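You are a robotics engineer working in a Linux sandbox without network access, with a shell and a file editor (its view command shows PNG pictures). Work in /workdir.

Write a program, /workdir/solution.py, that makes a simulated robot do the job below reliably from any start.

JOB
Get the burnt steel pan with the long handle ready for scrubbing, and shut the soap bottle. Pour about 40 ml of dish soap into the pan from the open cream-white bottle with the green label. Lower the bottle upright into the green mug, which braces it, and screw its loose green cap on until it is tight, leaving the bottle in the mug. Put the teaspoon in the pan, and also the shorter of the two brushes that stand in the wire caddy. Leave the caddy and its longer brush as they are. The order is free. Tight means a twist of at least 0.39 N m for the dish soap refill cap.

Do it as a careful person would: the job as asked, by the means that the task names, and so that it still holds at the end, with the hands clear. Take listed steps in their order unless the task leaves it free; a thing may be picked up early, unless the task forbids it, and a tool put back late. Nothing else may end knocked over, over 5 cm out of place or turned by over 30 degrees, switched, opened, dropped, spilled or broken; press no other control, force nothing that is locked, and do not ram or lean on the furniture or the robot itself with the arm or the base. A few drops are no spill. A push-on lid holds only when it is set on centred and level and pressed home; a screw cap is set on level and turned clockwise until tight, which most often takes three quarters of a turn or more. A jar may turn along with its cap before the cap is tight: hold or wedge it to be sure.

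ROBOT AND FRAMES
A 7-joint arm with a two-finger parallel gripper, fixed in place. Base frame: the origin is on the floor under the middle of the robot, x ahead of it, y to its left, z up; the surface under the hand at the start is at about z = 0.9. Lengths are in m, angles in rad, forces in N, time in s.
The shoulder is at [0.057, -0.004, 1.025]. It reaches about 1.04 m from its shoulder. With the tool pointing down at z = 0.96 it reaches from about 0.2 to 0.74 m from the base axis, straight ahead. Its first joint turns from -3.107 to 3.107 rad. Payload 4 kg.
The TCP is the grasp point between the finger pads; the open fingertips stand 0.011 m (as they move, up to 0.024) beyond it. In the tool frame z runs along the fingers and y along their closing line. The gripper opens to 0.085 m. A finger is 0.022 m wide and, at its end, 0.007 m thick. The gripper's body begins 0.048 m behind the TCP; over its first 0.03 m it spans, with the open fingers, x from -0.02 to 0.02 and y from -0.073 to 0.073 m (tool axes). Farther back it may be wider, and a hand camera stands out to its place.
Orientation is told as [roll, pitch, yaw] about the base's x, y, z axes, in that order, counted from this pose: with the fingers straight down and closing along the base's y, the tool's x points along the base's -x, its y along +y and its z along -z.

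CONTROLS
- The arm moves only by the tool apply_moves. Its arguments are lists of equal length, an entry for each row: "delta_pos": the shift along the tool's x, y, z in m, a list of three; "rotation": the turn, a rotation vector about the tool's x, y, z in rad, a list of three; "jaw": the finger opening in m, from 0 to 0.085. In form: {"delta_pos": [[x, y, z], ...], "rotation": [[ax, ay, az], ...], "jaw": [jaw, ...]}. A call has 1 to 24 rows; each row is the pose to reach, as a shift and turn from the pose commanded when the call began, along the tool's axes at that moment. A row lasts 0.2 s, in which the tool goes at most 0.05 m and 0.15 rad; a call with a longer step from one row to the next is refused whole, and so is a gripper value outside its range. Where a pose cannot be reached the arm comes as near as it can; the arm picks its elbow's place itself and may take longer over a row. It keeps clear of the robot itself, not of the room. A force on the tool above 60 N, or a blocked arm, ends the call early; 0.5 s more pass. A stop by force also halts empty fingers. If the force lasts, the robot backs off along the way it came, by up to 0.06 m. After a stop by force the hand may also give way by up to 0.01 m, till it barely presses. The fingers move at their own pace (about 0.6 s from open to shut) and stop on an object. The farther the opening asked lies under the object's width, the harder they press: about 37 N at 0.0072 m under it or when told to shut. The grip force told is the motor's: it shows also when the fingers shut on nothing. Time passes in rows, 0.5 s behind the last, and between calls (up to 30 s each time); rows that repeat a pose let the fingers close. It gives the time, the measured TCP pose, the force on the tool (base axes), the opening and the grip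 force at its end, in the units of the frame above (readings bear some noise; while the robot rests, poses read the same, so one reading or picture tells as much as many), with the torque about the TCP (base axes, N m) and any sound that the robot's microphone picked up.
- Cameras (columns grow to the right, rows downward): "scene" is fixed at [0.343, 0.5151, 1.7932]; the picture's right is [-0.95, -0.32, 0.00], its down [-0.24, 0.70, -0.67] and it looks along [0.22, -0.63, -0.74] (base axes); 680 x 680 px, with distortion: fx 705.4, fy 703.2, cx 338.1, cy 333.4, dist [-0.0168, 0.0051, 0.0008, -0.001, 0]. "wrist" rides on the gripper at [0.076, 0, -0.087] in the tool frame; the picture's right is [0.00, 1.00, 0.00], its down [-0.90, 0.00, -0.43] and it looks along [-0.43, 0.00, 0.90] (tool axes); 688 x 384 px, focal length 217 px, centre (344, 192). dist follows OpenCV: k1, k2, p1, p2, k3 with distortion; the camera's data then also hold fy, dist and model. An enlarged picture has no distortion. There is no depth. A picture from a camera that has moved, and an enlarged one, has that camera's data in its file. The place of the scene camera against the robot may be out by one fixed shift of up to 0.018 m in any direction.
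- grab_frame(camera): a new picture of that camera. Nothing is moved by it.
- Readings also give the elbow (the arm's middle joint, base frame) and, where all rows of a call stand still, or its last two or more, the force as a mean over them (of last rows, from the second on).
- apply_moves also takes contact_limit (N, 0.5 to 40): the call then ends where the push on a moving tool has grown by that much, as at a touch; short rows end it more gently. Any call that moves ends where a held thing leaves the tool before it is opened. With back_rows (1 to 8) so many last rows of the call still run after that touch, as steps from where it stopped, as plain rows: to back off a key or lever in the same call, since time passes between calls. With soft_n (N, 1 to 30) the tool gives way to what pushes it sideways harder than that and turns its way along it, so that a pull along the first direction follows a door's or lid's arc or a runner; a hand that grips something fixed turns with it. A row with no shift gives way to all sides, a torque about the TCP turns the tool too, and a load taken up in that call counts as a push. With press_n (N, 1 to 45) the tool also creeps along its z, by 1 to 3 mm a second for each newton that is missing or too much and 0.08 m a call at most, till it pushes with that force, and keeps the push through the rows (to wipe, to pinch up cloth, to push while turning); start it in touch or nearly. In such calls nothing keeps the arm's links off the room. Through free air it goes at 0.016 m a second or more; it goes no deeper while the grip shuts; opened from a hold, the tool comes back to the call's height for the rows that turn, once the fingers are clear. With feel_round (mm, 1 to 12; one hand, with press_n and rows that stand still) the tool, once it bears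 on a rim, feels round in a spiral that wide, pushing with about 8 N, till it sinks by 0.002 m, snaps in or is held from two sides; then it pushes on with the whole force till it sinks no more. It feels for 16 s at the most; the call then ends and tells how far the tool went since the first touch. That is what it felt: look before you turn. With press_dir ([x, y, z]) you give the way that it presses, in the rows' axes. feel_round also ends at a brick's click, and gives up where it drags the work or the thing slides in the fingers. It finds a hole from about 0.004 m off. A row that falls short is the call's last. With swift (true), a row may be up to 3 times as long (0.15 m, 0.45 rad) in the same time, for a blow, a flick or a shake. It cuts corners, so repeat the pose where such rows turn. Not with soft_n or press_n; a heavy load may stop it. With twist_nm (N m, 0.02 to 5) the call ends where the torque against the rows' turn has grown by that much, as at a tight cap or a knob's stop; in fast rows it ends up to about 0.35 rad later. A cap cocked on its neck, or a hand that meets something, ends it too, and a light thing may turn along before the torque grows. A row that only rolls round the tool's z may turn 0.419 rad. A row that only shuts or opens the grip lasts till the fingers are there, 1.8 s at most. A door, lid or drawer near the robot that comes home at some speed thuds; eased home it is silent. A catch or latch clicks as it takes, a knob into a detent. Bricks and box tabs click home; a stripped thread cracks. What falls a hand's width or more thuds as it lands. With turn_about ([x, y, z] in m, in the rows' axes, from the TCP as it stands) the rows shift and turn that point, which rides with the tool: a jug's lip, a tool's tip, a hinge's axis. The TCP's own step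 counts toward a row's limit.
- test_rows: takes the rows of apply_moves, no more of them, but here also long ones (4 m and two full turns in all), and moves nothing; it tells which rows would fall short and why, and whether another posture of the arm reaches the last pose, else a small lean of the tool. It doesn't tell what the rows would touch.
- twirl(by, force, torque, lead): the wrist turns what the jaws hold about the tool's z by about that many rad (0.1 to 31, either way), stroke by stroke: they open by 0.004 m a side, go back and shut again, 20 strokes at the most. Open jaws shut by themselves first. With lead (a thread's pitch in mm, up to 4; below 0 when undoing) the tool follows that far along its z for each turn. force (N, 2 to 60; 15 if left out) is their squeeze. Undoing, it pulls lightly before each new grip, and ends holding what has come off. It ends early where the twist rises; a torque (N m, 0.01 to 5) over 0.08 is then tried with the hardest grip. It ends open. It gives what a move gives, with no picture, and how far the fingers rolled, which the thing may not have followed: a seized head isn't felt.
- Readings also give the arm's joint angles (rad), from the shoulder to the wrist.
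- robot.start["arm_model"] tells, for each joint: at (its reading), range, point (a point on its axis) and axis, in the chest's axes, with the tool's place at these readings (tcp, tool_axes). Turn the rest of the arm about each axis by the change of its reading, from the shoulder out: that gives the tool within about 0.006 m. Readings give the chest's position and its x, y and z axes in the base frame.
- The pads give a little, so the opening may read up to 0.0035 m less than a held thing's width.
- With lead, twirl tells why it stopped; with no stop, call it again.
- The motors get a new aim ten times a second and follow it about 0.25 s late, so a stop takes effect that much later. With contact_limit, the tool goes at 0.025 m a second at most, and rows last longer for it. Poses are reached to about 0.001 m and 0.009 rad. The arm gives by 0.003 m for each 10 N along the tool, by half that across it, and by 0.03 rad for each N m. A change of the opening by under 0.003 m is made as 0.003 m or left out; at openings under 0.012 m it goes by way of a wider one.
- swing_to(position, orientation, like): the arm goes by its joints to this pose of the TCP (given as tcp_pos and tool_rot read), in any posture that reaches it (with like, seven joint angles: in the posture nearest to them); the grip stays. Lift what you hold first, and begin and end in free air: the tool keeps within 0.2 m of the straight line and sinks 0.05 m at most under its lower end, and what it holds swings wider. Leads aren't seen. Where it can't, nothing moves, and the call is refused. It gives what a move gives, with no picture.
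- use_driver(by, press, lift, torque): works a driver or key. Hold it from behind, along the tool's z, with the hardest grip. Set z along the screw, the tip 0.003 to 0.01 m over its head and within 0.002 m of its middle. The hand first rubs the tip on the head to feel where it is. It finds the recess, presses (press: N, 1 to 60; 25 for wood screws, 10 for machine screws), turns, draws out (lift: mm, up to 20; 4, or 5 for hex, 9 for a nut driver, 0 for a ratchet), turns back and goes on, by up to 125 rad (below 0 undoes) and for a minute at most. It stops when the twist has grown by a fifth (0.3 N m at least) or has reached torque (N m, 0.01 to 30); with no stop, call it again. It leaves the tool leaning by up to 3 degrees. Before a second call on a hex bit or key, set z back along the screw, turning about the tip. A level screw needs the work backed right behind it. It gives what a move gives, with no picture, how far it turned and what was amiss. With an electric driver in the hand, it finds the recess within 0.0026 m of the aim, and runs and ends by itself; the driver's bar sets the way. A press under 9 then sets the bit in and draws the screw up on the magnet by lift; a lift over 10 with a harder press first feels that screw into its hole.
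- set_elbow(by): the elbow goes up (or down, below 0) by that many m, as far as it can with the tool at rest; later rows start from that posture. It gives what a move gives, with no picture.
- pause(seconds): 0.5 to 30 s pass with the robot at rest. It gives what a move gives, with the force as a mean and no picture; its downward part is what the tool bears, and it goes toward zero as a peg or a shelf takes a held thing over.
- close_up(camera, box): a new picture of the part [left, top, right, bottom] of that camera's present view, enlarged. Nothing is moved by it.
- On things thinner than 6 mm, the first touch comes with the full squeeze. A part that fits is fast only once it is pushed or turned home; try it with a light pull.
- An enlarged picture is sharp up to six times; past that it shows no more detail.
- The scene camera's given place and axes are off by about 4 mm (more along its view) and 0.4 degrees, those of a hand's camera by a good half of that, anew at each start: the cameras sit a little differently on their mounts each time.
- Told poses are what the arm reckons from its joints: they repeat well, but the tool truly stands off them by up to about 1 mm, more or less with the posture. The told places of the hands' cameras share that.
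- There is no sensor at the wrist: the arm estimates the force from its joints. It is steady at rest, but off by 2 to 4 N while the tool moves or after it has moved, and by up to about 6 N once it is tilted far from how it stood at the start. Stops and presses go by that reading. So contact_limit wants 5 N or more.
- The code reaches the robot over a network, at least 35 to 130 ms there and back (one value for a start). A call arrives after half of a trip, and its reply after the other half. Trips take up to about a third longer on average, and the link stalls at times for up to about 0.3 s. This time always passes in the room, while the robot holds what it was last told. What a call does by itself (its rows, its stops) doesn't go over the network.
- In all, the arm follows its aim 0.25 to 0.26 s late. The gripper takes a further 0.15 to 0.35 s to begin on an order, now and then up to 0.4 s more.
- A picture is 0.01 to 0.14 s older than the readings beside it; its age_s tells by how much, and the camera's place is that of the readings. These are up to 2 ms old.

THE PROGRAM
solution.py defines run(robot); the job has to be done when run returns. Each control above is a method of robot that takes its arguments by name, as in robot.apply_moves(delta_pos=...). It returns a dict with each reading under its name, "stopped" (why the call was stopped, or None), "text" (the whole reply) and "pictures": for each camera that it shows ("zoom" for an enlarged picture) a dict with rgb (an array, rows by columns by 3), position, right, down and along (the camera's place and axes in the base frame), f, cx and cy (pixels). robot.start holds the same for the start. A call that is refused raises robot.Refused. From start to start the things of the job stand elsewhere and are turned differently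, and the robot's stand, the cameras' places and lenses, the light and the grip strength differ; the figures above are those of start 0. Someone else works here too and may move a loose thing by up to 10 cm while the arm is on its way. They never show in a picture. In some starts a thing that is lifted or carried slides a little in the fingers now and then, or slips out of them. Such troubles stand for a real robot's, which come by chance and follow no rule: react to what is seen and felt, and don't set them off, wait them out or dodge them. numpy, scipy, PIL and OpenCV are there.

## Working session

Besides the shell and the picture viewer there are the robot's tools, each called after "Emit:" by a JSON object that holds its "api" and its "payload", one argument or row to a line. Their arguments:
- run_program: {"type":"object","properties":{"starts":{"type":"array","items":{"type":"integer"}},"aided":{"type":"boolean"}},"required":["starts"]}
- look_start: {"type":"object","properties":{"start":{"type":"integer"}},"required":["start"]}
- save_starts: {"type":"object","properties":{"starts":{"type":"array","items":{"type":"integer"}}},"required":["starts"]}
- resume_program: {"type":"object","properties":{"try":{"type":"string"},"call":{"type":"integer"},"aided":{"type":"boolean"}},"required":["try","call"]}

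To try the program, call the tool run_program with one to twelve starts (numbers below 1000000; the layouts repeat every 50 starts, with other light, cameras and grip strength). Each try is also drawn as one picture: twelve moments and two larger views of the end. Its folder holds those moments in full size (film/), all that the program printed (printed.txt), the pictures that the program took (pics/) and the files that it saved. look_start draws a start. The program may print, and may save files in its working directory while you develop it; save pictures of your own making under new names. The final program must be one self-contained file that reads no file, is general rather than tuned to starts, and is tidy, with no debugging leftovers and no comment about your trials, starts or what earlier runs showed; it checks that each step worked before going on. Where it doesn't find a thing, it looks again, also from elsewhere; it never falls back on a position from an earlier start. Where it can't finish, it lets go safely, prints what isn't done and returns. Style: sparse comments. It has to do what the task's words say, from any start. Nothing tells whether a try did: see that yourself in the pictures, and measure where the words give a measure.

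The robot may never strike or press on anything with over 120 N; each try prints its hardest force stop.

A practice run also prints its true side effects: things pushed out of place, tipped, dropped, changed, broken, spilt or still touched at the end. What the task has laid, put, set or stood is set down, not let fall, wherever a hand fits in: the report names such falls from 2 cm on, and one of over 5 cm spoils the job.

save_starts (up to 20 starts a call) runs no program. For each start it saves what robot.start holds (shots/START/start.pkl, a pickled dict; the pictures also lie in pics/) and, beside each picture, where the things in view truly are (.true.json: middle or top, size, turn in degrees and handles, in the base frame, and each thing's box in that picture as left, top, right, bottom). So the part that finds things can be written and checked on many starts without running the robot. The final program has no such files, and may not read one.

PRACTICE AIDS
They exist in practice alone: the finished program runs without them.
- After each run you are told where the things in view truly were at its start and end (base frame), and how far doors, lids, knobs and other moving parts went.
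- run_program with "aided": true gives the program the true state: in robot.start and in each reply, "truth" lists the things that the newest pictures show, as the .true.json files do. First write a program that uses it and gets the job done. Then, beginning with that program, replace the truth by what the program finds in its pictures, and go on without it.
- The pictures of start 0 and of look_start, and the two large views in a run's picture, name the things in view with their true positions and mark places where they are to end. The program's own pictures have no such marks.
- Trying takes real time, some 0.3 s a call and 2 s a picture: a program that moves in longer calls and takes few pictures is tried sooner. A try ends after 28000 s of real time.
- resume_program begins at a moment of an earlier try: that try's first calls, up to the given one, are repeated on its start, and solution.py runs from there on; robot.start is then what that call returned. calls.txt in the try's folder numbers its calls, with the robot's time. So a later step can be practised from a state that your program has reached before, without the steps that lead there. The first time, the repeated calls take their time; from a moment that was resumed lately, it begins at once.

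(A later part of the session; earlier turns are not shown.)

Emit:
{"api": "run_program", "payload": {
  "starts": [579,580,581,582,583,584,585,586,587,588,589,590]
}}

```text
start 579: the program ran to its end; ended at 409 s after 259 calls; force stops 0; side effects: none; picture: runs/046_start579/film.png
truly, at the start (base frame, m): dish soap refill bottle middle [0.616, -0.045, 0.995], turned -134.0 degrees; burnt milk pan middle [0.763, -0.075, 0.949], turned 90.0 degrees; used mug middle [0.376, -0.037, 0.947], turned -21.0 degrees; used teaspoon middle [0.623, -0.186, 0.907], turned 72.0 degrees; coconut fibre pot brush middle [0.763, 0.235, 1.004], turned 130.0 degrees; dish soap refill cap middle [0.48, -0.05, 0.909], turned -90.0 degrees; tap spout middle [0.673, 0.418, 1.193], turned to 0.0 degrees (shut 0.0, open 55.0)
truly, at the end (base frame, m): dish soap refill bottle middle [0.356, -0.025, 1.002], turned 176.0 degrees; burnt milk pan middle [0.763, -0.075, 0.949], turned 90.0 degrees; used mug middle [0.371, -0.036, 0.947], turned -34.0 degrees; used teaspoon middle [0.769, -0.174, 0.945], turned 168.0 degrees; coconut fibre pot brush middle [0.773, -0.146, 0.957], turned 121.0 degrees; soap pump middle [0.791, 0.127, 1.051], slid to -0.0 (shut 0.0, open 0.011); pump collar middle [0.798, 0.126, 0.985], turned -91.0 degrees; soap dispenser middle [0.798, 0.126, 0.98], turned -91.0 degrees; wire hanging clip middle [0.747, 0.167, 0.935], turned -90.0 degrees; clip jaw middle [0.723, 0.166, 0.924], turned to -0.0 degrees (shut -20.0, open 24.0); dish soap refill cap middle [0.356, -0.025, 1.092], turned -57.0 degrees; greasy dinner plate middle [0.575, -0.42, 0.912], turned -90.0 degrees; wire sink caddy middle [0.805, 0.184, 0.958],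 turned -90.0 degrees; wooden dish brush middle [0.81, 0.24, 1.03], turned 145.0 degrees; striped knitted scrubber middle [0.729, 0.17, 0.86], its own corners [[0.726, 0.213, 0.813], [0.727, 0.137, 0.805], [0.735, 0.127, 0.906], [0.727, 0.201, 0.915]], 14% lying open; used teacup middle [0.8, -0.515, 0.931], turned -60.0 degrees
truly, parts that move: tap spout turns from 0 (shut) to 55 (open) degrees: 0 at the start, 0 to 0 on the way, 0 at the end; soap pump slides from 0 (shut) to 11 (open) mm: -0 at the start, -0 to -0 on the way, -0 at the end; clip jaw turns from -20 (shut) to 24 (open) degrees: -0 at the start, -0 to -0 on the way, -0 at the end; tap lever turns from 0 (shut) to 18 (open) degrees: 0 at the start, 0 to 0 on the way, 0 at the end; tap heat hub turns from 0 (shut) to 70 (open) degrees: -0 at the start, -0 to -0 on the way, -0 at the end
Soap poured: 39 ml. Twist on the cap: 0.53 N m.

start 580: the program ran to its end; ended at 493 s after 291 calls; force stops 0; side effects: none; picture: runs/046_start580/film.png
truly, at the start (base frame, m): dish soap refill bottle middle [0.578, -0.11, 0.995], turned -137.0 degrees; burnt milk pan middle [0.763, -0.125, 0.949], turned 90.0 degrees; used mug middle [0.229, -0.368, 0.947], turned -98.0 degrees; used teaspoon middle [0.524, -0.234, 0.907], turned 165.0 degrees; coconut fibre pot brush middle [0.763, 0.185, 1.004], turned 130.0 degrees; dish soap refill cap middle [0.48, -0.1, 0.909], turned -90.0 degrees; tap spout middle [0.673, 0.368, 1.193], turned to 0.0 degrees (shut 0.0, open 55.0); soap pump middle [0.791, 0.076, 1.051], slid to -0.0 (shut 0.0, open 0.011)
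truly, at the end (base frame, m): dish soap refill bottle middle [0.231, -0.35, 1.002], turned 105.0 degrees; burnt milk pan middle [0.763, -0.125, 0.949], turned 90.0 degrees; used mug middle [0.227, -0.368, 0.947], turned -103.0 degrees; used teaspoon middle [0.767, -0.225, 0.945], turned 164.0 degrees; coconut fibre pot brush middle [0.773, -0.196, 0.957], turned 115.0 degrees; soap pump middle [0.791, 0.078, 1.051], slid to -0.0 (shut 0.0, open 0.011); pump collar middle [0.798, 0.077, 0.985], turned -91.0 degrees; soap dispenser middle [0.798, 0.077, 0.98], turned -91.0 degrees; wire hanging clip middle [0.746, 0.118, 0.935], turned -90.0 degrees; clip jaw middle [0.722, 0.117, 0.924], turned to -0.0 degrees (shut -20.0, open 24.0); greasy dinner plate middle [0.575, -0.47, 0.912], turned -90.0 degrees; wire sink caddy middle [0.805, 0.135, 0.958], turned -90.0 degrees; wooden dish brush middle [0.81, 0.191, 1.03], turned 145.0 degrees; striped knitted scrubber middle [0.729, 0.12, 0.86], its own corners [[0.726, 0.163, 0.813], [0.728, 0.088, 0.805], [0.735, 0.077, 0.906], [0.727, 0.151, 0.914]], 14% lying open; used teacup middle [0.8, -0.565, 0.931], turned -60.0 degrees
truly, parts that move: tap spout turns from 0 (shut) to 55 (open) degrees: 0 at the start, 0 to 0 on the way, 0 at the end; soap pump slides from 0 (shut) to 11 (open) mm: -0 at the start, -0 to -0 on the way, -0 at the end; cutlery unit drawer slides from 0 (shut) to 565 (open) mm: 0 at the start, 0 to 0 on the way, 0 at the end; clip jaw turns from -20 (shut) to 24 (open) degrees: -0 at the start, -0 to -0 on the way, -0 at the end; tap lever turns from 0 (shut) to 18 (open) degrees: 0 at the start, 0 to 0 on the way, 0 at the end; tap heat hub turns from 0 (shut) to 70 (open) degrees: -0 at the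 start, -0 to -0 on the way, -0 at the end
The soap step was broken off: the dose is not measured out.
Soap poured: 43 ml. Twist on the cap: 0.48 N m.

start 581: the program ran to its end; ended at 516 s after 321 calls; force stops 0; side effects: none; picture: runs/046_start581/film.png
truly, at the start (base frame, m): dish soap refill bottle middle [0.618, -0.038, 0.995], turned 65.0 degrees; burnt milk pan middle [0.763, -0.075, 0.949], turned 90.0 degrees; used mug middle [0.36, -0.362, 0.947], turned -80.0 degrees; used teaspoon middle [0.484, -0.175, 0.907], turned 61.0 degrees; coconut fibre pot brush middle [0.762, 0.235, 1.004], turned 130.0 degrees; dish soap refill cap middle [0.48, -0.05, 0.909], turned -90.0 degrees
truly, at the end (base frame, m): dish soap refill bottle middle [0.357, -0.345, 1.002], turned -50.0 degrees; burnt milk pan middle [0.763, -0.075, 0.949], turned 90.0 degrees; used mug middle [0.359, -0.363, 0.947], turned -84.0 degrees; used teaspoon middle [0.765, -0.168, 0.942], turned 172.0 degrees; coconut fibre pot brush middle [0.773, -0.143, 0.959], turned 108.0 degrees; soap pump middle [0.793, 0.128, 1.051], slid to -0.0 (shut 0.0, open 0.011); pump collar middle [0.8, 0.128, 0.985], turned -93.0 degrees; soap dispenser middle [0.8, 0.128, 0.98], turned -93.0 degrees; clip jaw middle [0.724, 0.168, 0.926], turned to -0.0 degrees (shut -20.0, open 24.0); wire hanging clip middle [0.748, 0.169, 0.935], turned -90.0 degrees; greasy dinner plate middle [0.575, -0.42, 0.912], turned -90.0 degrees; wire sink caddy middle [0.809, 0.185, 0.958], turned -92.0 degrees; wooden dish brush middle [0.815, 0.24, 1.03], turned 143.0 degrees; dish soap refill cap middle [0.357, -0.345, 1.092], turned -134.0 degrees; striped knitted scrubber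 middle [0.728, 0.17, 0.861], its own corners [[0.725, 0.213, 0.814], [0.726, 0.138, 0.807], [0.736, 0.128, 0.908], [0.728, 0.202, 0.916]], 16% lying open; used teacup middle [0.8, -0.515, 0.931], turned -60.0 degrees
truly, parts that move: tap spout turns from 0 (shut) to 55 (open) degrees: 0 at the start, 0 to 0 on the way, 0 at the end; soap pump slides from 0 (shut) to 11 (open) mm: -0 at the start, -0 to -0 on the way, -0 at the end; cutlery unit drawer slides from 0 (shut) to 565 (open) mm: 0 at the start, 0 to 0 on the way, 0 at the end; clip jaw turns from -20 (shut) to 24 (open) degrees: -0 at the start, -0 to -0 on the way, -0 at the end; tap lever turns from 0 (shut) to 18 (open) degrees: 0 at the start, 0 to 0 on the way, 0 at the end; tap heat hub turns from 0 (shut) to 70 (open) degrees: -0 at the start, -0 to -0 on the way, -0 at the end
The soap step was broken off: the dose is not measured out.
The spoon step was broken off: the spoon was not where the hand went for it.
The spoon step was broken off: the spoon was not where the hand went for it.
Soap poured: 46 ml. Twist on the cap: 0.43 N m.

start 582: the program ran to its end; ended at 425 s after 242 calls; force stops 0; side effects: none; picture: runs/046_start582/film.png
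truly, at the start (base frame, m): dish soap refill bottle middle [0.672, -0.126, 0.995], turned 125.0 degrees; burnt milk pan middle [0.877, -0.239, 0.949], turned -80.0 degrees; used mug middle [0.366, -0.36, 0.947], turned 88.0 degrees; used teaspoon middle [0.647, -0.264, 0.907], turned 38.0 degrees; coconut fibre pot brush middle [0.813, 0.135, 1.004], turned 130.0 degrees; dish soap refill cap middle [0.53, -0.15, 0.909], turned -90.0 degrees
truly, at the end (base frame, m): dish soap refill bottle middle [0.365, -0.378, 1.002], turned 22.0 degrees; burnt milk pan middle [0.877, -0.238, 0.949], turned -80.0 degrees; used mug middle [0.367, -0.36, 0.947], turned 82.0 degrees; used teaspoon middle [0.887, -0.182, 0.946], turned -165.0 degrees; coconut fibre pot brush middle [0.874, -0.151, 0.958], turned 158.0 degrees; soap pump middle [0.841, 0.028, 1.051], slid to -0.0 (shut 0.0, open 0.011); pump collar middle [0.848, 0.027, 0.985], turned -91.0 degrees; soap dispenser middle [0.848, 0.027, 0.98], turned -91.0 degrees; wooden dish brush middle [0.86, 0.141, 1.03], turned 145.0 degrees; wire hanging clip middle [0.797, 0.068, 0.935], turned -90.0 degrees; clip jaw middle [0.772, 0.067, 0.924], turned to -0.0 degrees (shut -20.0, open 24.0); wire sink caddy middle [0.855, 0.085, 0.958], turned -90.0 degrees; striped knitted scrubber middle [0.779, 0.07, 0.86], its own corners [[0.776, 0.113, 0.813], [0.778, 0.038, 0.805], [0.785, 0.027, 0.906], [0.777, 0.101, 0.914]], 14% lying open; wooden chopping board middle [0.931, 0.21, 1.093], turned -90.0 degrees; tap lever middle [0.832, 0.23, 1.033], turned to 0.0 degrees (shut 0.0, open 18.0); tap heat hub middle [0.82, 0.255, 0.997], turned to -0.0 degrees (shut 0.0, open 70.0)
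truly, parts that move: tap spout turns from 0 (shut) to 55 (open) degrees: 0 at the start, 0 to 0 on the way, 0 at the end; cutlery unit drawer slides from 0 (shut) to 565 (open) mm: 0 at the start, 0 to 0 on the way, 0 at the end; soap pump slides from 0 (shut) to 11 (open) mm: -0 at the start, -0 to -0 on the way, -0 at the end; clip jaw turns from -20 (shut) to 24 (open) degrees: -0 at the start, -0 to -0 on the way, -0 at the end; tap lever turns from 0 (shut) to 18 (open) degrees: 0 at the start, 0 to 0 on the way, 0 at the end; tap heat hub turns from 0 (shut) to 70 (open) degrees: -0 at the start, -0 to -0 on the way, -0 at the end
Soap poured: 41 ml. Twist on the cap: 0.44 N m.

start 583: the program ran to its end; ended at 421 s after 255 calls; force stops 0; side effects: none; picture: runs/046_start583/film.png
truly, at the start (base frame, m): dish soap refill bottle middle [0.514, -0.212, 0.995], turned -72.0 degrees; burnt milk pan middle [0.815, -0.1, 0.949], turned -98.0 degrees; used mug middle [0.308, -0.397, 0.947], turned -111.0 degrees; used teaspoon middle [0.683, -0.196, 0.907], turned -100.0 degrees; coconut fibre pot brush middle [0.763, 0.235, 1.004], turned 130.0 degrees; dish soap refill cap middle [0.48, -0.05, 0.909], turned -90.0 degrees
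truly, at the end (base frame, m): dish soap refill bottle middle [0.315, -0.381, 1.002], turned -169.0 degrees; burnt milk pan middle [0.815, -0.101, 0.949], turned -98.0 degrees; used mug middle [0.307, -0.397, 0.947], turned -115.0 degrees; used teaspoon middle [0.838, -0.047, 0.945], turned -180.0 degrees; coconut fibre pot brush middle [0.834, -0.012, 0.96], turned 165.0 degrees; soap pump middle [0.791, 0.127, 1.051], slid to -0.0 (shut 0.0, open 0.011); pump collar middle [0.798, 0.126, 0.985], turned -91.0 degrees; soap dispenser middle [0.798, 0.126, 0.98], turned -91.0 degrees; wooden dish brush middle [0.81, 0.24, 1.03], turned 145.0 degrees; wire sink caddy middle [0.805, 0.184, 0.958], turned -90.0 degrees; wire hanging clip middle [0.747, 0.167, 0.935], turned -90.0 degrees; clip jaw middle [0.723, 0.166, 0.924], turned to -0.0 degrees (shut -20.0, open 24.0); wooden chopping board middle [0.881, 0.31, 1.093], turned -90.0 degrees; striped knitted scrubber middle [0.729, 0.17, 0.86], its own corners [[0.726, 0.213, 0.813], [0.727, 0.138, 0.805], [0.735, 0.127, 0.906], [0.728, 0.201, 0.915]], 14% lying open; tap lever middle [0.782, 0.33, 1.033], turned to 0.0 degrees (shut 0.0, open 18.0); tap heat hub middle [0.77, 0.355, 0.997], turned to -0.0 degrees (shut 0.0, open 70.0)
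truly, parts that move: tap spout turns from 0 (shut) to 55 (open) degrees: 0 at the start, 0 to 0 on the way, 0 at the end; soap pump slides from 0 (shut) to 11 (open) mm: -0 at the start, -0 to -0 on the way, -0 at the end; cutlery unit drawer slides from 0 (shut) to 565 (open) mm: 0 at the start, 0 to 0 on the way, 0 at the end; clip jaw turns from -20 (shut) to 24 (open) degrees: -0 at the start, -0 to -0 on the way, -0 at the end; tap lever turns from 0 (shut) to 18 (open) degrees: 0 at the start, 0 to 0 on the way, 0 at the end; tap heat hub turns from 0 (shut) to 70 (open) degrees: -0 at the start, -0 to -0 on the way, -0 at the end
The soap step was broken off: the dose is not measured out.
Soap poured: 39 ml. Twist on the cap: 0.53 N m.

start 584: the program ran to its end; ended at 430 s after 261 calls; force stops 0; side effects: none; picture: runs/046_start584/film.png
truly, at the start (base frame, m): dish soap refill bottle middle [0.561, -0.14, 0.995], turned -61.0 degrees; burnt milk pan middle [0.756, -0.147, 0.949], turned 87.0 degrees; used mug middle [0.322, -0.297, 0.947], turned -154.0 degrees; used teaspoon middle [0.532, -0.255, 0.907], turned -2.0 degrees; coconut fibre pot brush middle [0.763, 0.185, 1.004], turned 130.0 degrees; dish soap refill cap middle [0.48, -0.1, 0.909], turned -90.0 degrees
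truly, at the end (base frame, m): dish soap refill bottle middle [0.337, -0.285, 1.002], turned -146.0 degrees; burnt milk pan middle [0.756, -0.147, 0.949], turned 87.0 degrees; used mug middle [0.32, -0.291, 0.947], turned -163.0 degrees; used teaspoon middle [0.759, -0.247, 0.947], turned 162.0 degrees; coconut fibre pot brush middle [0.762, -0.217, 0.957], turned 115.0 degrees; soap pump middle [0.791, 0.078, 1.051], slid to -0.0 (shut 0.0, open 0.011); pump collar middle [0.798, 0.078, 0.985], turned -91.0 degrees; soap dispenser middle [0.798, 0.078, 0.98], turned -91.0 degrees; greasy dinner plate middle [0.575, -0.47, 0.912], turned -90.0 degrees; dish soap refill cap middle [0.337, -0.285, 1.092], turned -114.0 degrees; clip jaw middle [0.722, 0.117, 0.924], turned to -0.0 degrees (shut -20.0, open 24.0); wire hanging clip middle [0.747, 0.118, 0.935], turned -90.0 degrees; wire sink caddy middle [0.805, 0.135, 0.958], turned -90.0 degrees; used teacup middle [0.8, -0.565, 0.931], turned -60.0 degrees; wooden dish brush middle [0.81, 0.192, 1.03], turned 145.0 degrees; striped knitted scrubber middle [0.729, 0.121, 0.86], its own corners [[0.726, 0.164, 0.813], [0.728, 0.088, 0.805], [0.735, 0.078, 0.906], [0.727, 0.152, 0.914]], 13% lying open
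truly, parts that move: tap spout turns from 0 (shut) to 55 (open) degrees: 0 at the start, 0 to 0 on the way, 0 at the end; soap pump slides from 0 (shut) to 11 (open) mm: -0 at the start, -0 to -0 on the way, -0 at the end; clip jaw turns from -20 (shut) to 24 (open) degrees: -0 at the start, -0 to -0 on the way, -0 at the end; tap lever turns from 0 (shut) to 18 (open) degrees: 0 at the start, 0 to 0 on the way, 0 at the end; tap heat hub turns from 0 (shut) to 70 (open) degrees: -0 at the start, -0 to -0 on the way, -0 at the end
Soap poured: 38 ml. Twist on the cap: 0.58 N m.

start 585: the program ran to its end; ended at 507 s after 298 calls; force stops 0; side effects: none; picture: runs/046_start585/film.png
truly, at the start (base frame, m): dish soap refill bottle middle [0.354, -0.56, 0.995], turned -60.0 degrees; burnt milk pan middle [0.443, -0.705, 0.949], turned -136.0 degrees; used mug middle [0.009, -0.439, 0.947], turned -25.0 degrees; used teaspoon middle [0.243, -0.629, 0.907], turned 60.0 degrees; coconut fibre pot brush middle [0.67, -0.479, 1.004], turned 85.0 degrees; dish soap refill cap middle [0.269, -0.481, 0.909], turned -135.0 degrees
truly, at the end (base frame, m): dish soap refill bottle middle [-0.007, -0.433, 1.002], turned -140.0 degrees; burnt milk pan middle [0.443, -0.705, 0.949], turned -136.0 degrees; used mug middle [0.008, -0.442, 0.947], turned -30.0 degrees; used teaspoon middle [0.493, -0.681, 0.946], turned 133.0 degrees; coconut fibre pot brush middle [0.514, -0.658, 0.961], turned 68.0 degrees; soap pump middle [0.614, -0.576, 1.051], slid to -0.0 (shut 0.0, open 0.011); pump collar middle [0.619, -0.581, 0.985], turned -136.0 degrees; soap dispenser middle [0.618, -0.581, 0.98], turned -136.0 degrees; wooden dish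 brush middle [0.708, -0.509, 1.03], turned 100.0 degrees; wire hanging clip middle [0.611, -0.516, 0.935], turned -135.0 degrees; clip jaw middle [0.593, -0.499, 0.924], turned to -0.0 degrees (shut -20.0, open 24.0); wire sink caddy middle [0.664, -0.545, 0.958], turned -135.0 degrees; striped knitted scrubber middle [0.6, -0.501, 0.86], its own corners [[0.628, -0.468, 0.813], [0.576, -0.523, 0.805], [0.574, -0.536, 0.906], [0.621, -0.478, 0.915]], 14% lying open; tap lever middle [0.751, -0.426, 1.033], turned to 0.0 degrees (shut 0.0, open 18.0); wooden chopping board middle [0.807, -0.51, 1.093], turned -135.0 degrees; tap heat hub middle [0.76, -0.4, 0.997], turned to -0.0 degrees (shut 0.0, open 70.0)
truly, parts that move: tap spout turns from 0 (shut) to 55 (open) degrees: 0 at the start, 0 to 0 on the way, 0 at the end; soap pump slides from 0 (shut) to 11 (open) mm: -0 at the start, -0 to -0 on the way, -0 at the end; clip jaw turns from -20 (shut) to 24 (open) degrees: -0 at the start, -0 to -0 on the way, -0 at the end; tap lever turns from 0 (shut) to 18 (open) degrees: 0 at the start, 0 to 0 on the way, 0 at the end; cutlery unit drawer slides from 0 (shut) to 565 (open) mm: 0 at the start, 0 to 0 on the way, 0 at the end; tap heat hub turns from 0 (shut) to 70 (open) degrees: -0 at the start, -0 to -0 on the way, -0 at the end
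The soap step was broken off: the dose is not measured out.
The soap step was broken off: the bottle did not come up with the hand.
Soap poured: 39 ml. Twist on the cap: 0.51 N m.

start 586: the program ran to its end; ended at 497 s after 305 calls; force stops 0; side effects: none; picture: runs/046_start586/film.png
truly, at the start (base frame, m): dish soap refill bottle middle [0.61, -0.062, 0.995], turned -10.0 degrees; burnt milk pan middle [0.813, -0.075, 0.949], turned 90.0 degrees; used mug middle [0.367, -0.133, 0.947], turned 48.0 degrees; used teaspoon middle [0.572, -0.146, 0.907], turned 173.0 degrees; coconut fibre pot brush middle [0.813, 0.235, 1.004], turned 130.0 degrees; dish soap refill cap middle [0.53, -0.05, 0.909], turned -90.0 degrees
truly, at the end (base frame, m): dish soap refill bottle middle [0.354, -0.147, 1.002], turned -78.0 degrees; burnt milk pan middle [0.813, -0.075, 0.949], turned 90.0 degrees; used mug middle [0.368, -0.135, 0.947], turned 44.0 degrees; used teaspoon middle [0.82, -0.177, 0.947], turned 167.0 degrees; coconut fibre pot brush middle [0.823, -0.147, 0.957], turned 120.0 degrees; soap pump middle [0.841, 0.127, 1.051], slid to -0.0 (shut 0.0, open 0.011); pump collar middle [0.848, 0.127, 0.985], turned -91.0 degrees; soap dispenser middle [0.848, 0.127, 0.98], turned -91.0 degrees; wire hanging clip middle [0.797, 0.167, 0.935], turned -90.0 degrees; clip jaw middle [0.773, 0.166, 0.924], turned to -0.0 degrees (shut -20.0, open 24.0); greasy dinner plate middle [0.625, -0.42, 0.912], turned -90.0 degrees; wooden dish brush middle [0.86, 0.241, 1.03], turned 145.0 degrees; wire sink caddy middle [0.855, 0.184, 0.958], turned -90.0 degrees; used teacup middle [0.85, -0.515, 0.931], turned -60.0 degrees; striped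 knitted scrubber middle [0.779, 0.17, 0.86], its own corners [[0.776, 0.213, 0.813], [0.777, 0.137, 0.805], [0.785, 0.127, 0.906], [0.777, 0.201, 0.914]], 14% lying open; dish soap refill cap middle [0.354, -0.147, 1.092], turned -77.0 degrees
truly, parts that move: tap spout turns from 0 (shut) to 55 (open) degrees: 0 at the start, 0 to 0 on the way, 0 at the end; cutlery unit drawer slides from 0 (shut) to 565 (open) mm: 0 at the start, 0 to 0 on the way, 0 at the end; soap pump slides from 0 (shut) to 11 (open) mm: -0 at the start, -0 to -0 on the way, -0 at the end; clip jaw turns from -20 (shut) to 24 (open) degrees: -0 at the start, -0 to -0 on the way, -0 at the end; tap lever turns from 0 (shut) to 18 (open) degrees: 0 at the start, 0 to 0 on the way, 0 at the end; tap heat hub turns from 0 (shut) to 70 (open) degrees: -0 at the start, -0 to -0 on the way, -0 at the end
The soap step was broken off: the dose is not measured out.
The soap step was broken off: the dose is not measured out.
Soap poured: 39 ml. Twist on the cap: 0.53 N m.

start 587: the program ran to its end; ended at 462 s after 270 calls; force stops 0; side effects: none; picture: runs/046_start587/film.png
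truly, at the start (base frame, m): dish soap refill bottle middle [0.496, -0.13, 0.995], turned -10.0 degrees; burnt milk pan middle [0.757, -0.146, 0.949], turned 170.0 degrees; used mug middle [0.237, -0.11, 0.947], turned 111.0 degrees; used teaspoon middle [0.484, -0.203, 0.907], turned 175.0 degrees; coconut fibre pot brush middle [0.763, 0.235, 1.004], turned 130.0 degrees; dish soap refill cap middle [0.48, -0.05, 0.909], turned -90.0 degrees
truly, at the end (base frame, m): dish soap refill bottle middle [0.246, -0.123, 1.002], turned -100.0 degrees; burnt milk pan middle [0.757, -0.146, 0.949], turned 171.0 degrees; used mug middle [0.243, -0.106, 0.947], turned 99.0 degrees; used teaspoon middle [0.836, -0.184, 0.944], turned 170.0 degrees; coconut fibre pot brush middle [0.836, -0.168, 0.963], turned 98.0 degrees; soap pump middle [0.791, 0.128, 1.051], slid to -0.0 (shut 0.0, open 0.011); pump collar middle [0.798, 0.127, 0.985], turned -91.0 degrees; soap dispenser middle [0.798, 0.127, 0.98], turned -91.0 degrees; wire hanging clip middle [0.747, 0.168, 0.935], turned -90.0 degrees; clip jaw middle [0.722, 0.167, 0.924], turned to -0.0 degrees (shut -20.0, open 24.0); wooden dish brush middle [0.81, 0.241, 1.03], turned 145.0 degrees; wire sink caddy middle [0.805, 0.185, 0.958], turned -90.0 degrees; greasy dinner plate middle [0.575, -0.42, 0.912], turned -90.0 degrees; used teacup middle [0.8, -0.515, 0.931], turned -60.0 degrees; striped knitted scrubber middle [0.729, 0.17, 0.86], its own corners [[0.725, 0.213, 0.813], [0.728, 0.138, 0.805], [0.735, 0.127, 0.906], [0.727, 0.201, 0.914]], 14% lying open
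truly, parts that move: tap spout turns from 0 (shut) to 55 (open) degrees: 0 at the start, 0 to 0 on the way, 0 at the end; soap pump slides from 0 (shut) to 11 (open) mm: -0 at the start, -0 to -0 on the way, -0 at the end; cutlery unit drawer slides from 0 (shut) to 565 (open) mm: 0 at the start, 0 to 0 on the way, 0 at the end; clip jaw turns from -20 (shut) to 24 (open) degrees: -0 at the start, -0 to -0 on the way, -0 at the end; tap lever turns from 0 (shut) to 18 (open) degrees: 0 at the start, 0 to 0 on the way, 0 at the end; tap heat hub turns from 0 (shut) to 70 (open) degrees: -0 at the start, -0 to -0 on the way, -0 at the end
Soap poured: 38 ml. Twist on the cap: 0.52 N m.

start 588: the program ran to its end; ended at 451 s after 276 calls; force stops 0; side effects: none; picture: runs/046_start588/film.png
truly, at the start (base frame, m): dish soap refill bottle middle [0.63, -0.182, 0.995], turned -102.0 degrees; burnt milk pan middle [0.871, -0.147, 0.949], turned 66.0 degrees; used mug middle [0.422, -0.325, 0.947], turned -79.0 degrees; used teaspoon middle [0.56, -0.29, 0.907], turned -10.0 degrees; coconut fibre pot brush middle [0.813, 0.185, 1.004], turned 130.0 degrees; dish soap refill cap middle [0.53, -0.1, 0.909], turned -90.0 degrees
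truly, at the end (base frame, m): dish soap refill bottle middle [0.415, -0.305, 1.002], turned 174.0 degrees; burnt milk pan middle [0.871, -0.147, 0.949], turned 66.0 degrees; used mug middle [0.418, -0.323, 0.947], turned -84.0 degrees; used teaspoon middle [0.845, -0.231, 0.942], turned 168.0 degrees; coconut fibre pot brush middle [0.849, -0.207, 0.959], turned 112.0 degrees; soap pump middle [0.841, 0.078, 1.051], slid to -0.0 (shut 0.0, open 0.011); pump collar middle [0.848, 0.078, 0.985], turned -91.0 degrees; soap dispenser middle [0.848, 0.078, 0.98], turned -91.0 degrees; dish soap refill cap middle [0.415, -0.305, 1.092], turned -111.0 degrees; clip jaw middle [0.773, 0.118, 0.924], turned to -0.0 degrees (shut -20.0, open 24.0); wire hanging clip middle [0.797, 0.118, 0.935], turned -90.0 degrees; greasy dinner plate middle [0.625, -0.47, 0.912], turned -90.0 degrees; wooden dish brush middle [0.86, 0.192, 1.03], turned 145.0 degrees; wire sink caddy middle [0.855, 0.135, 0.958], turned -90.0 degrees; striped knitted scrubber middle [0.779, 0.121, 0.86], its own corners [[0.776, 0.164, 0.813], [0.777, 0.088, 0.805], [0.785, 0.078, 0.906], [0.777, 0.152, 0.914]], 14% lying open
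truly, parts that move: tap spout turns from 0 (shut) to 55 (open) degrees: 0 at the start, 0 to 0 on the way, 0 at the end; soap pump slides from 0 (shut) to 11 (open) mm: -0 at the start, -0 to -0 on the way, -0 at the end; clip jaw turns from -20 (shut) to 24 (open) degrees: -0 at the start, -0 to -0 on the way, -0 at the end; tap lever turns from 0 (shut) to 18 (open) degrees: 0 at the start, 0 to 0 on the way, 0 at the end; tap heat hub turns from 0 (shut) to 70 (open) degrees: -0 at the start, -0 to -0 on the way, -0 at the end
The spoon step was broken off: the spoon was not where the hand went for it.
Soap poured: 38 ml. Twist on the cap: 0.49 N m.

start 589: the program ran to its end; ended at 596 s after 348 calls; force stops 0; side effects: none; picture: runs/046_start589/film.png
truly, at the start (base frame, m): dish soap refill bottle middle [0.643, -0.229, 0.995], turned -107.0 degrees; burnt milk pan middle [0.881, -0.09, 0.949], turned 74.0 degrees; used mug middle [0.333, -0.059, 0.947], turned 61.0 degrees; used teaspoon middle [0.523, -0.175, 0.907], turned -77.0 degrees; coconut fibre pot brush middle [0.812, 0.235, 1.004], turned 130.0 degrees; dish soap refill cap middle [0.53, -0.05, 0.909], turned -90.0 degrees
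truly, at the end (base frame, m): dish soap refill bottle middle [0.324, -0.075, 1.002], turned -146.0 degrees; burnt milk pan middle [0.881, -0.09, 0.949], turned 74.0 degrees; used mug middle [0.334, -0.06, 0.947], turned 56.0 degrees; used teaspoon middle [0.87, -0.178, 0.943], turned 177.0 degrees; coconut fibre pot brush middle [0.87, -0.153, 0.959], turned 116.0 degrees; soap pump middle [0.841, 0.129, 1.051], slid to -0.0 (shut 0.0, open 0.011); pump collar middle [0.848, 0.128, 0.985], turned -91.0 degrees; soap dispenser middle [0.848, 0.128, 0.98], turned -91.0 degrees; wire hanging clip middle [0.797, 0.169, 0.935], turned -90.0 degrees; clip jaw middle [0.772, 0.168, 0.924], turned to -0.0 degrees (shut -20.0, open 24.0); greasy dinner plate middle [0.625, -0.42, 0.912], turned -90.0 degrees; wooden dish brush middle [0.86, 0.242, 1.03], turned 145.0 degrees; wire sink caddy middle [0.855, 0.186, 0.958], turned -90.0 degrees; striped knitted scrubber middle [0.779, 0.171, 0.86], its own corners [[0.776, 0.214, 0.813], [0.778, 0.139, 0.805], [0.785, 0.128, 0.906], [0.777, 0.202, 0.914]], 13% lying open; dish soap refill cap middle [0.324, -0.075, 1.092], turned -62.0 degrees; used teacup middle [0.85, -0.515, 0.931], turned -60.0 degrees
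truly, parts that move: tap spout turns from 0 (shut) to 55 (open) degrees: 0 at the start, 0 to 0 on the way, 0 at the end; soap pump slides from 0 (shut) to 11 (open) mm: -0 at the start, -0 to -0 on the way, -0 at the end; clip jaw turns from -20 (shut) to 24 (open) degrees: -0 at the start, -0 to -0 on the way, -0 at the end; tap lever turns from 0 (shut) to 18 (open) degrees: 0 at the start, 0 to 0 on the way, 0 at the end; tap heat hub turns from 0 (shut) to 70 (open) degrees: -0 at the start, -0 to -0 on the way, -0 at the end
The soap step was broken off: the dose is not measured out.
The soap step was broken off: the dose is not measured out.
The spoon step was broken off: the spoon was not where the hand went for it.
Soap poured: 40 ml. Twist on the cap: 0.53 N m.

start 590: the program ran to its end; ended at 460 s after 275 calls; force stops 0; side effects: none; picture: runs/046_start590/film.png
truly, at the start (base frame, m): dish soap refill bottle middle [0.673, -0.224, 0.995], turned -142.0 degrees; burnt milk pan middle [0.813, -0.175, 0.949], turned 90.0 degrees; used mug middle [0.357, -0.243, 0.947], turned -93.0 degrees; used teaspoon middle [0.495, -0.279, 0.907], turned -25.0 degrees; coconut fibre pot brush middle [0.812, 0.135, 1.004], turned 130.0 degrees; dish soap refill cap middle [0.53, -0.15, 0.909], turned -90.0 degrees; tap spout middle [0.723, 0.318, 1.193], turned to 0.0 degrees (shut 0.0, open 55.0)
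truly, at the end (base frame, m): dish soap refill bottle middle [0.361, -0.226, 1.002], turned 140.0 degrees; burnt milk pan middle [0.813, -0.175, 0.949], turned 90.0 degrees; used mug middle [0.357, -0.244, 0.947], turned -100.0 degrees; used teaspoon middle [0.81, -0.255, 0.939], turned -17.0 degrees; coconut fibre pot brush middle [0.823, -0.239, 0.961], turned 104.0 degrees; soap pump middle [0.841, 0.027, 1.051], slid to -0.0 (shut 0.0, open 0.011); pump collar middle [0.848, 0.027, 0.985], turned -91.0 degrees; soap dispenser middle [0.848, 0.027, 0.98], turned -91.0 degrees; clip jaw middle [0.772, 0.066, 0.924], turned to -0.0 degrees (shut -20.0, open 24.0); wire hanging clip middle [0.796, 0.067, 0.935], turned -90.0 degrees; dish soap refill cap middle [0.361, -0.226, 1.092], turned -103.0 degrees; wooden dish brush middle [0.86, 0.141, 1.03], turned 146.0 degrees; wire sink caddy middle [0.855, 0.084, 0.958], turned -90.0 degrees; greasy dinner plate middle [0.625, -0.52, 0.912], turned -90.0 degrees; striped knitted scrubber middle [0.779, 0.07, 0.86], its own corners [[0.776, 0.113, 0.813], [0.778, 0.038, 0.805], [0.785, 0.027, 0.906], [0.777, 0.101, 0.914]], 14% lying open
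truly, parts that move: tap spout turns from 0 (shut) to 55 (open) degrees: 0 at the start, 0 to 0 on the way, 0 at the end; soap pump slides from 0 (shut) to 11 (open) mm: -0 at the start, -0 to -0 on the way, -0 at the end; clip jaw turns from -20 (shut) to 24 (open) degrees: -0 at the start, -0 to -0 on the way, -0 at the end; tap lever turns from 0 (shut) to 18 (open) degrees: 0 at the start, 0 to 0 on the way, 0 at the end; tap heat hub turns from 0 (shut) to 70 (open) degrees: -0 at the start, -0 to -0 on the way, -0 at the end
The soap step was broken off: the dose is not measured out.
Soap poured: 44 ml. Twist on the cap: 0.46 N m.
```

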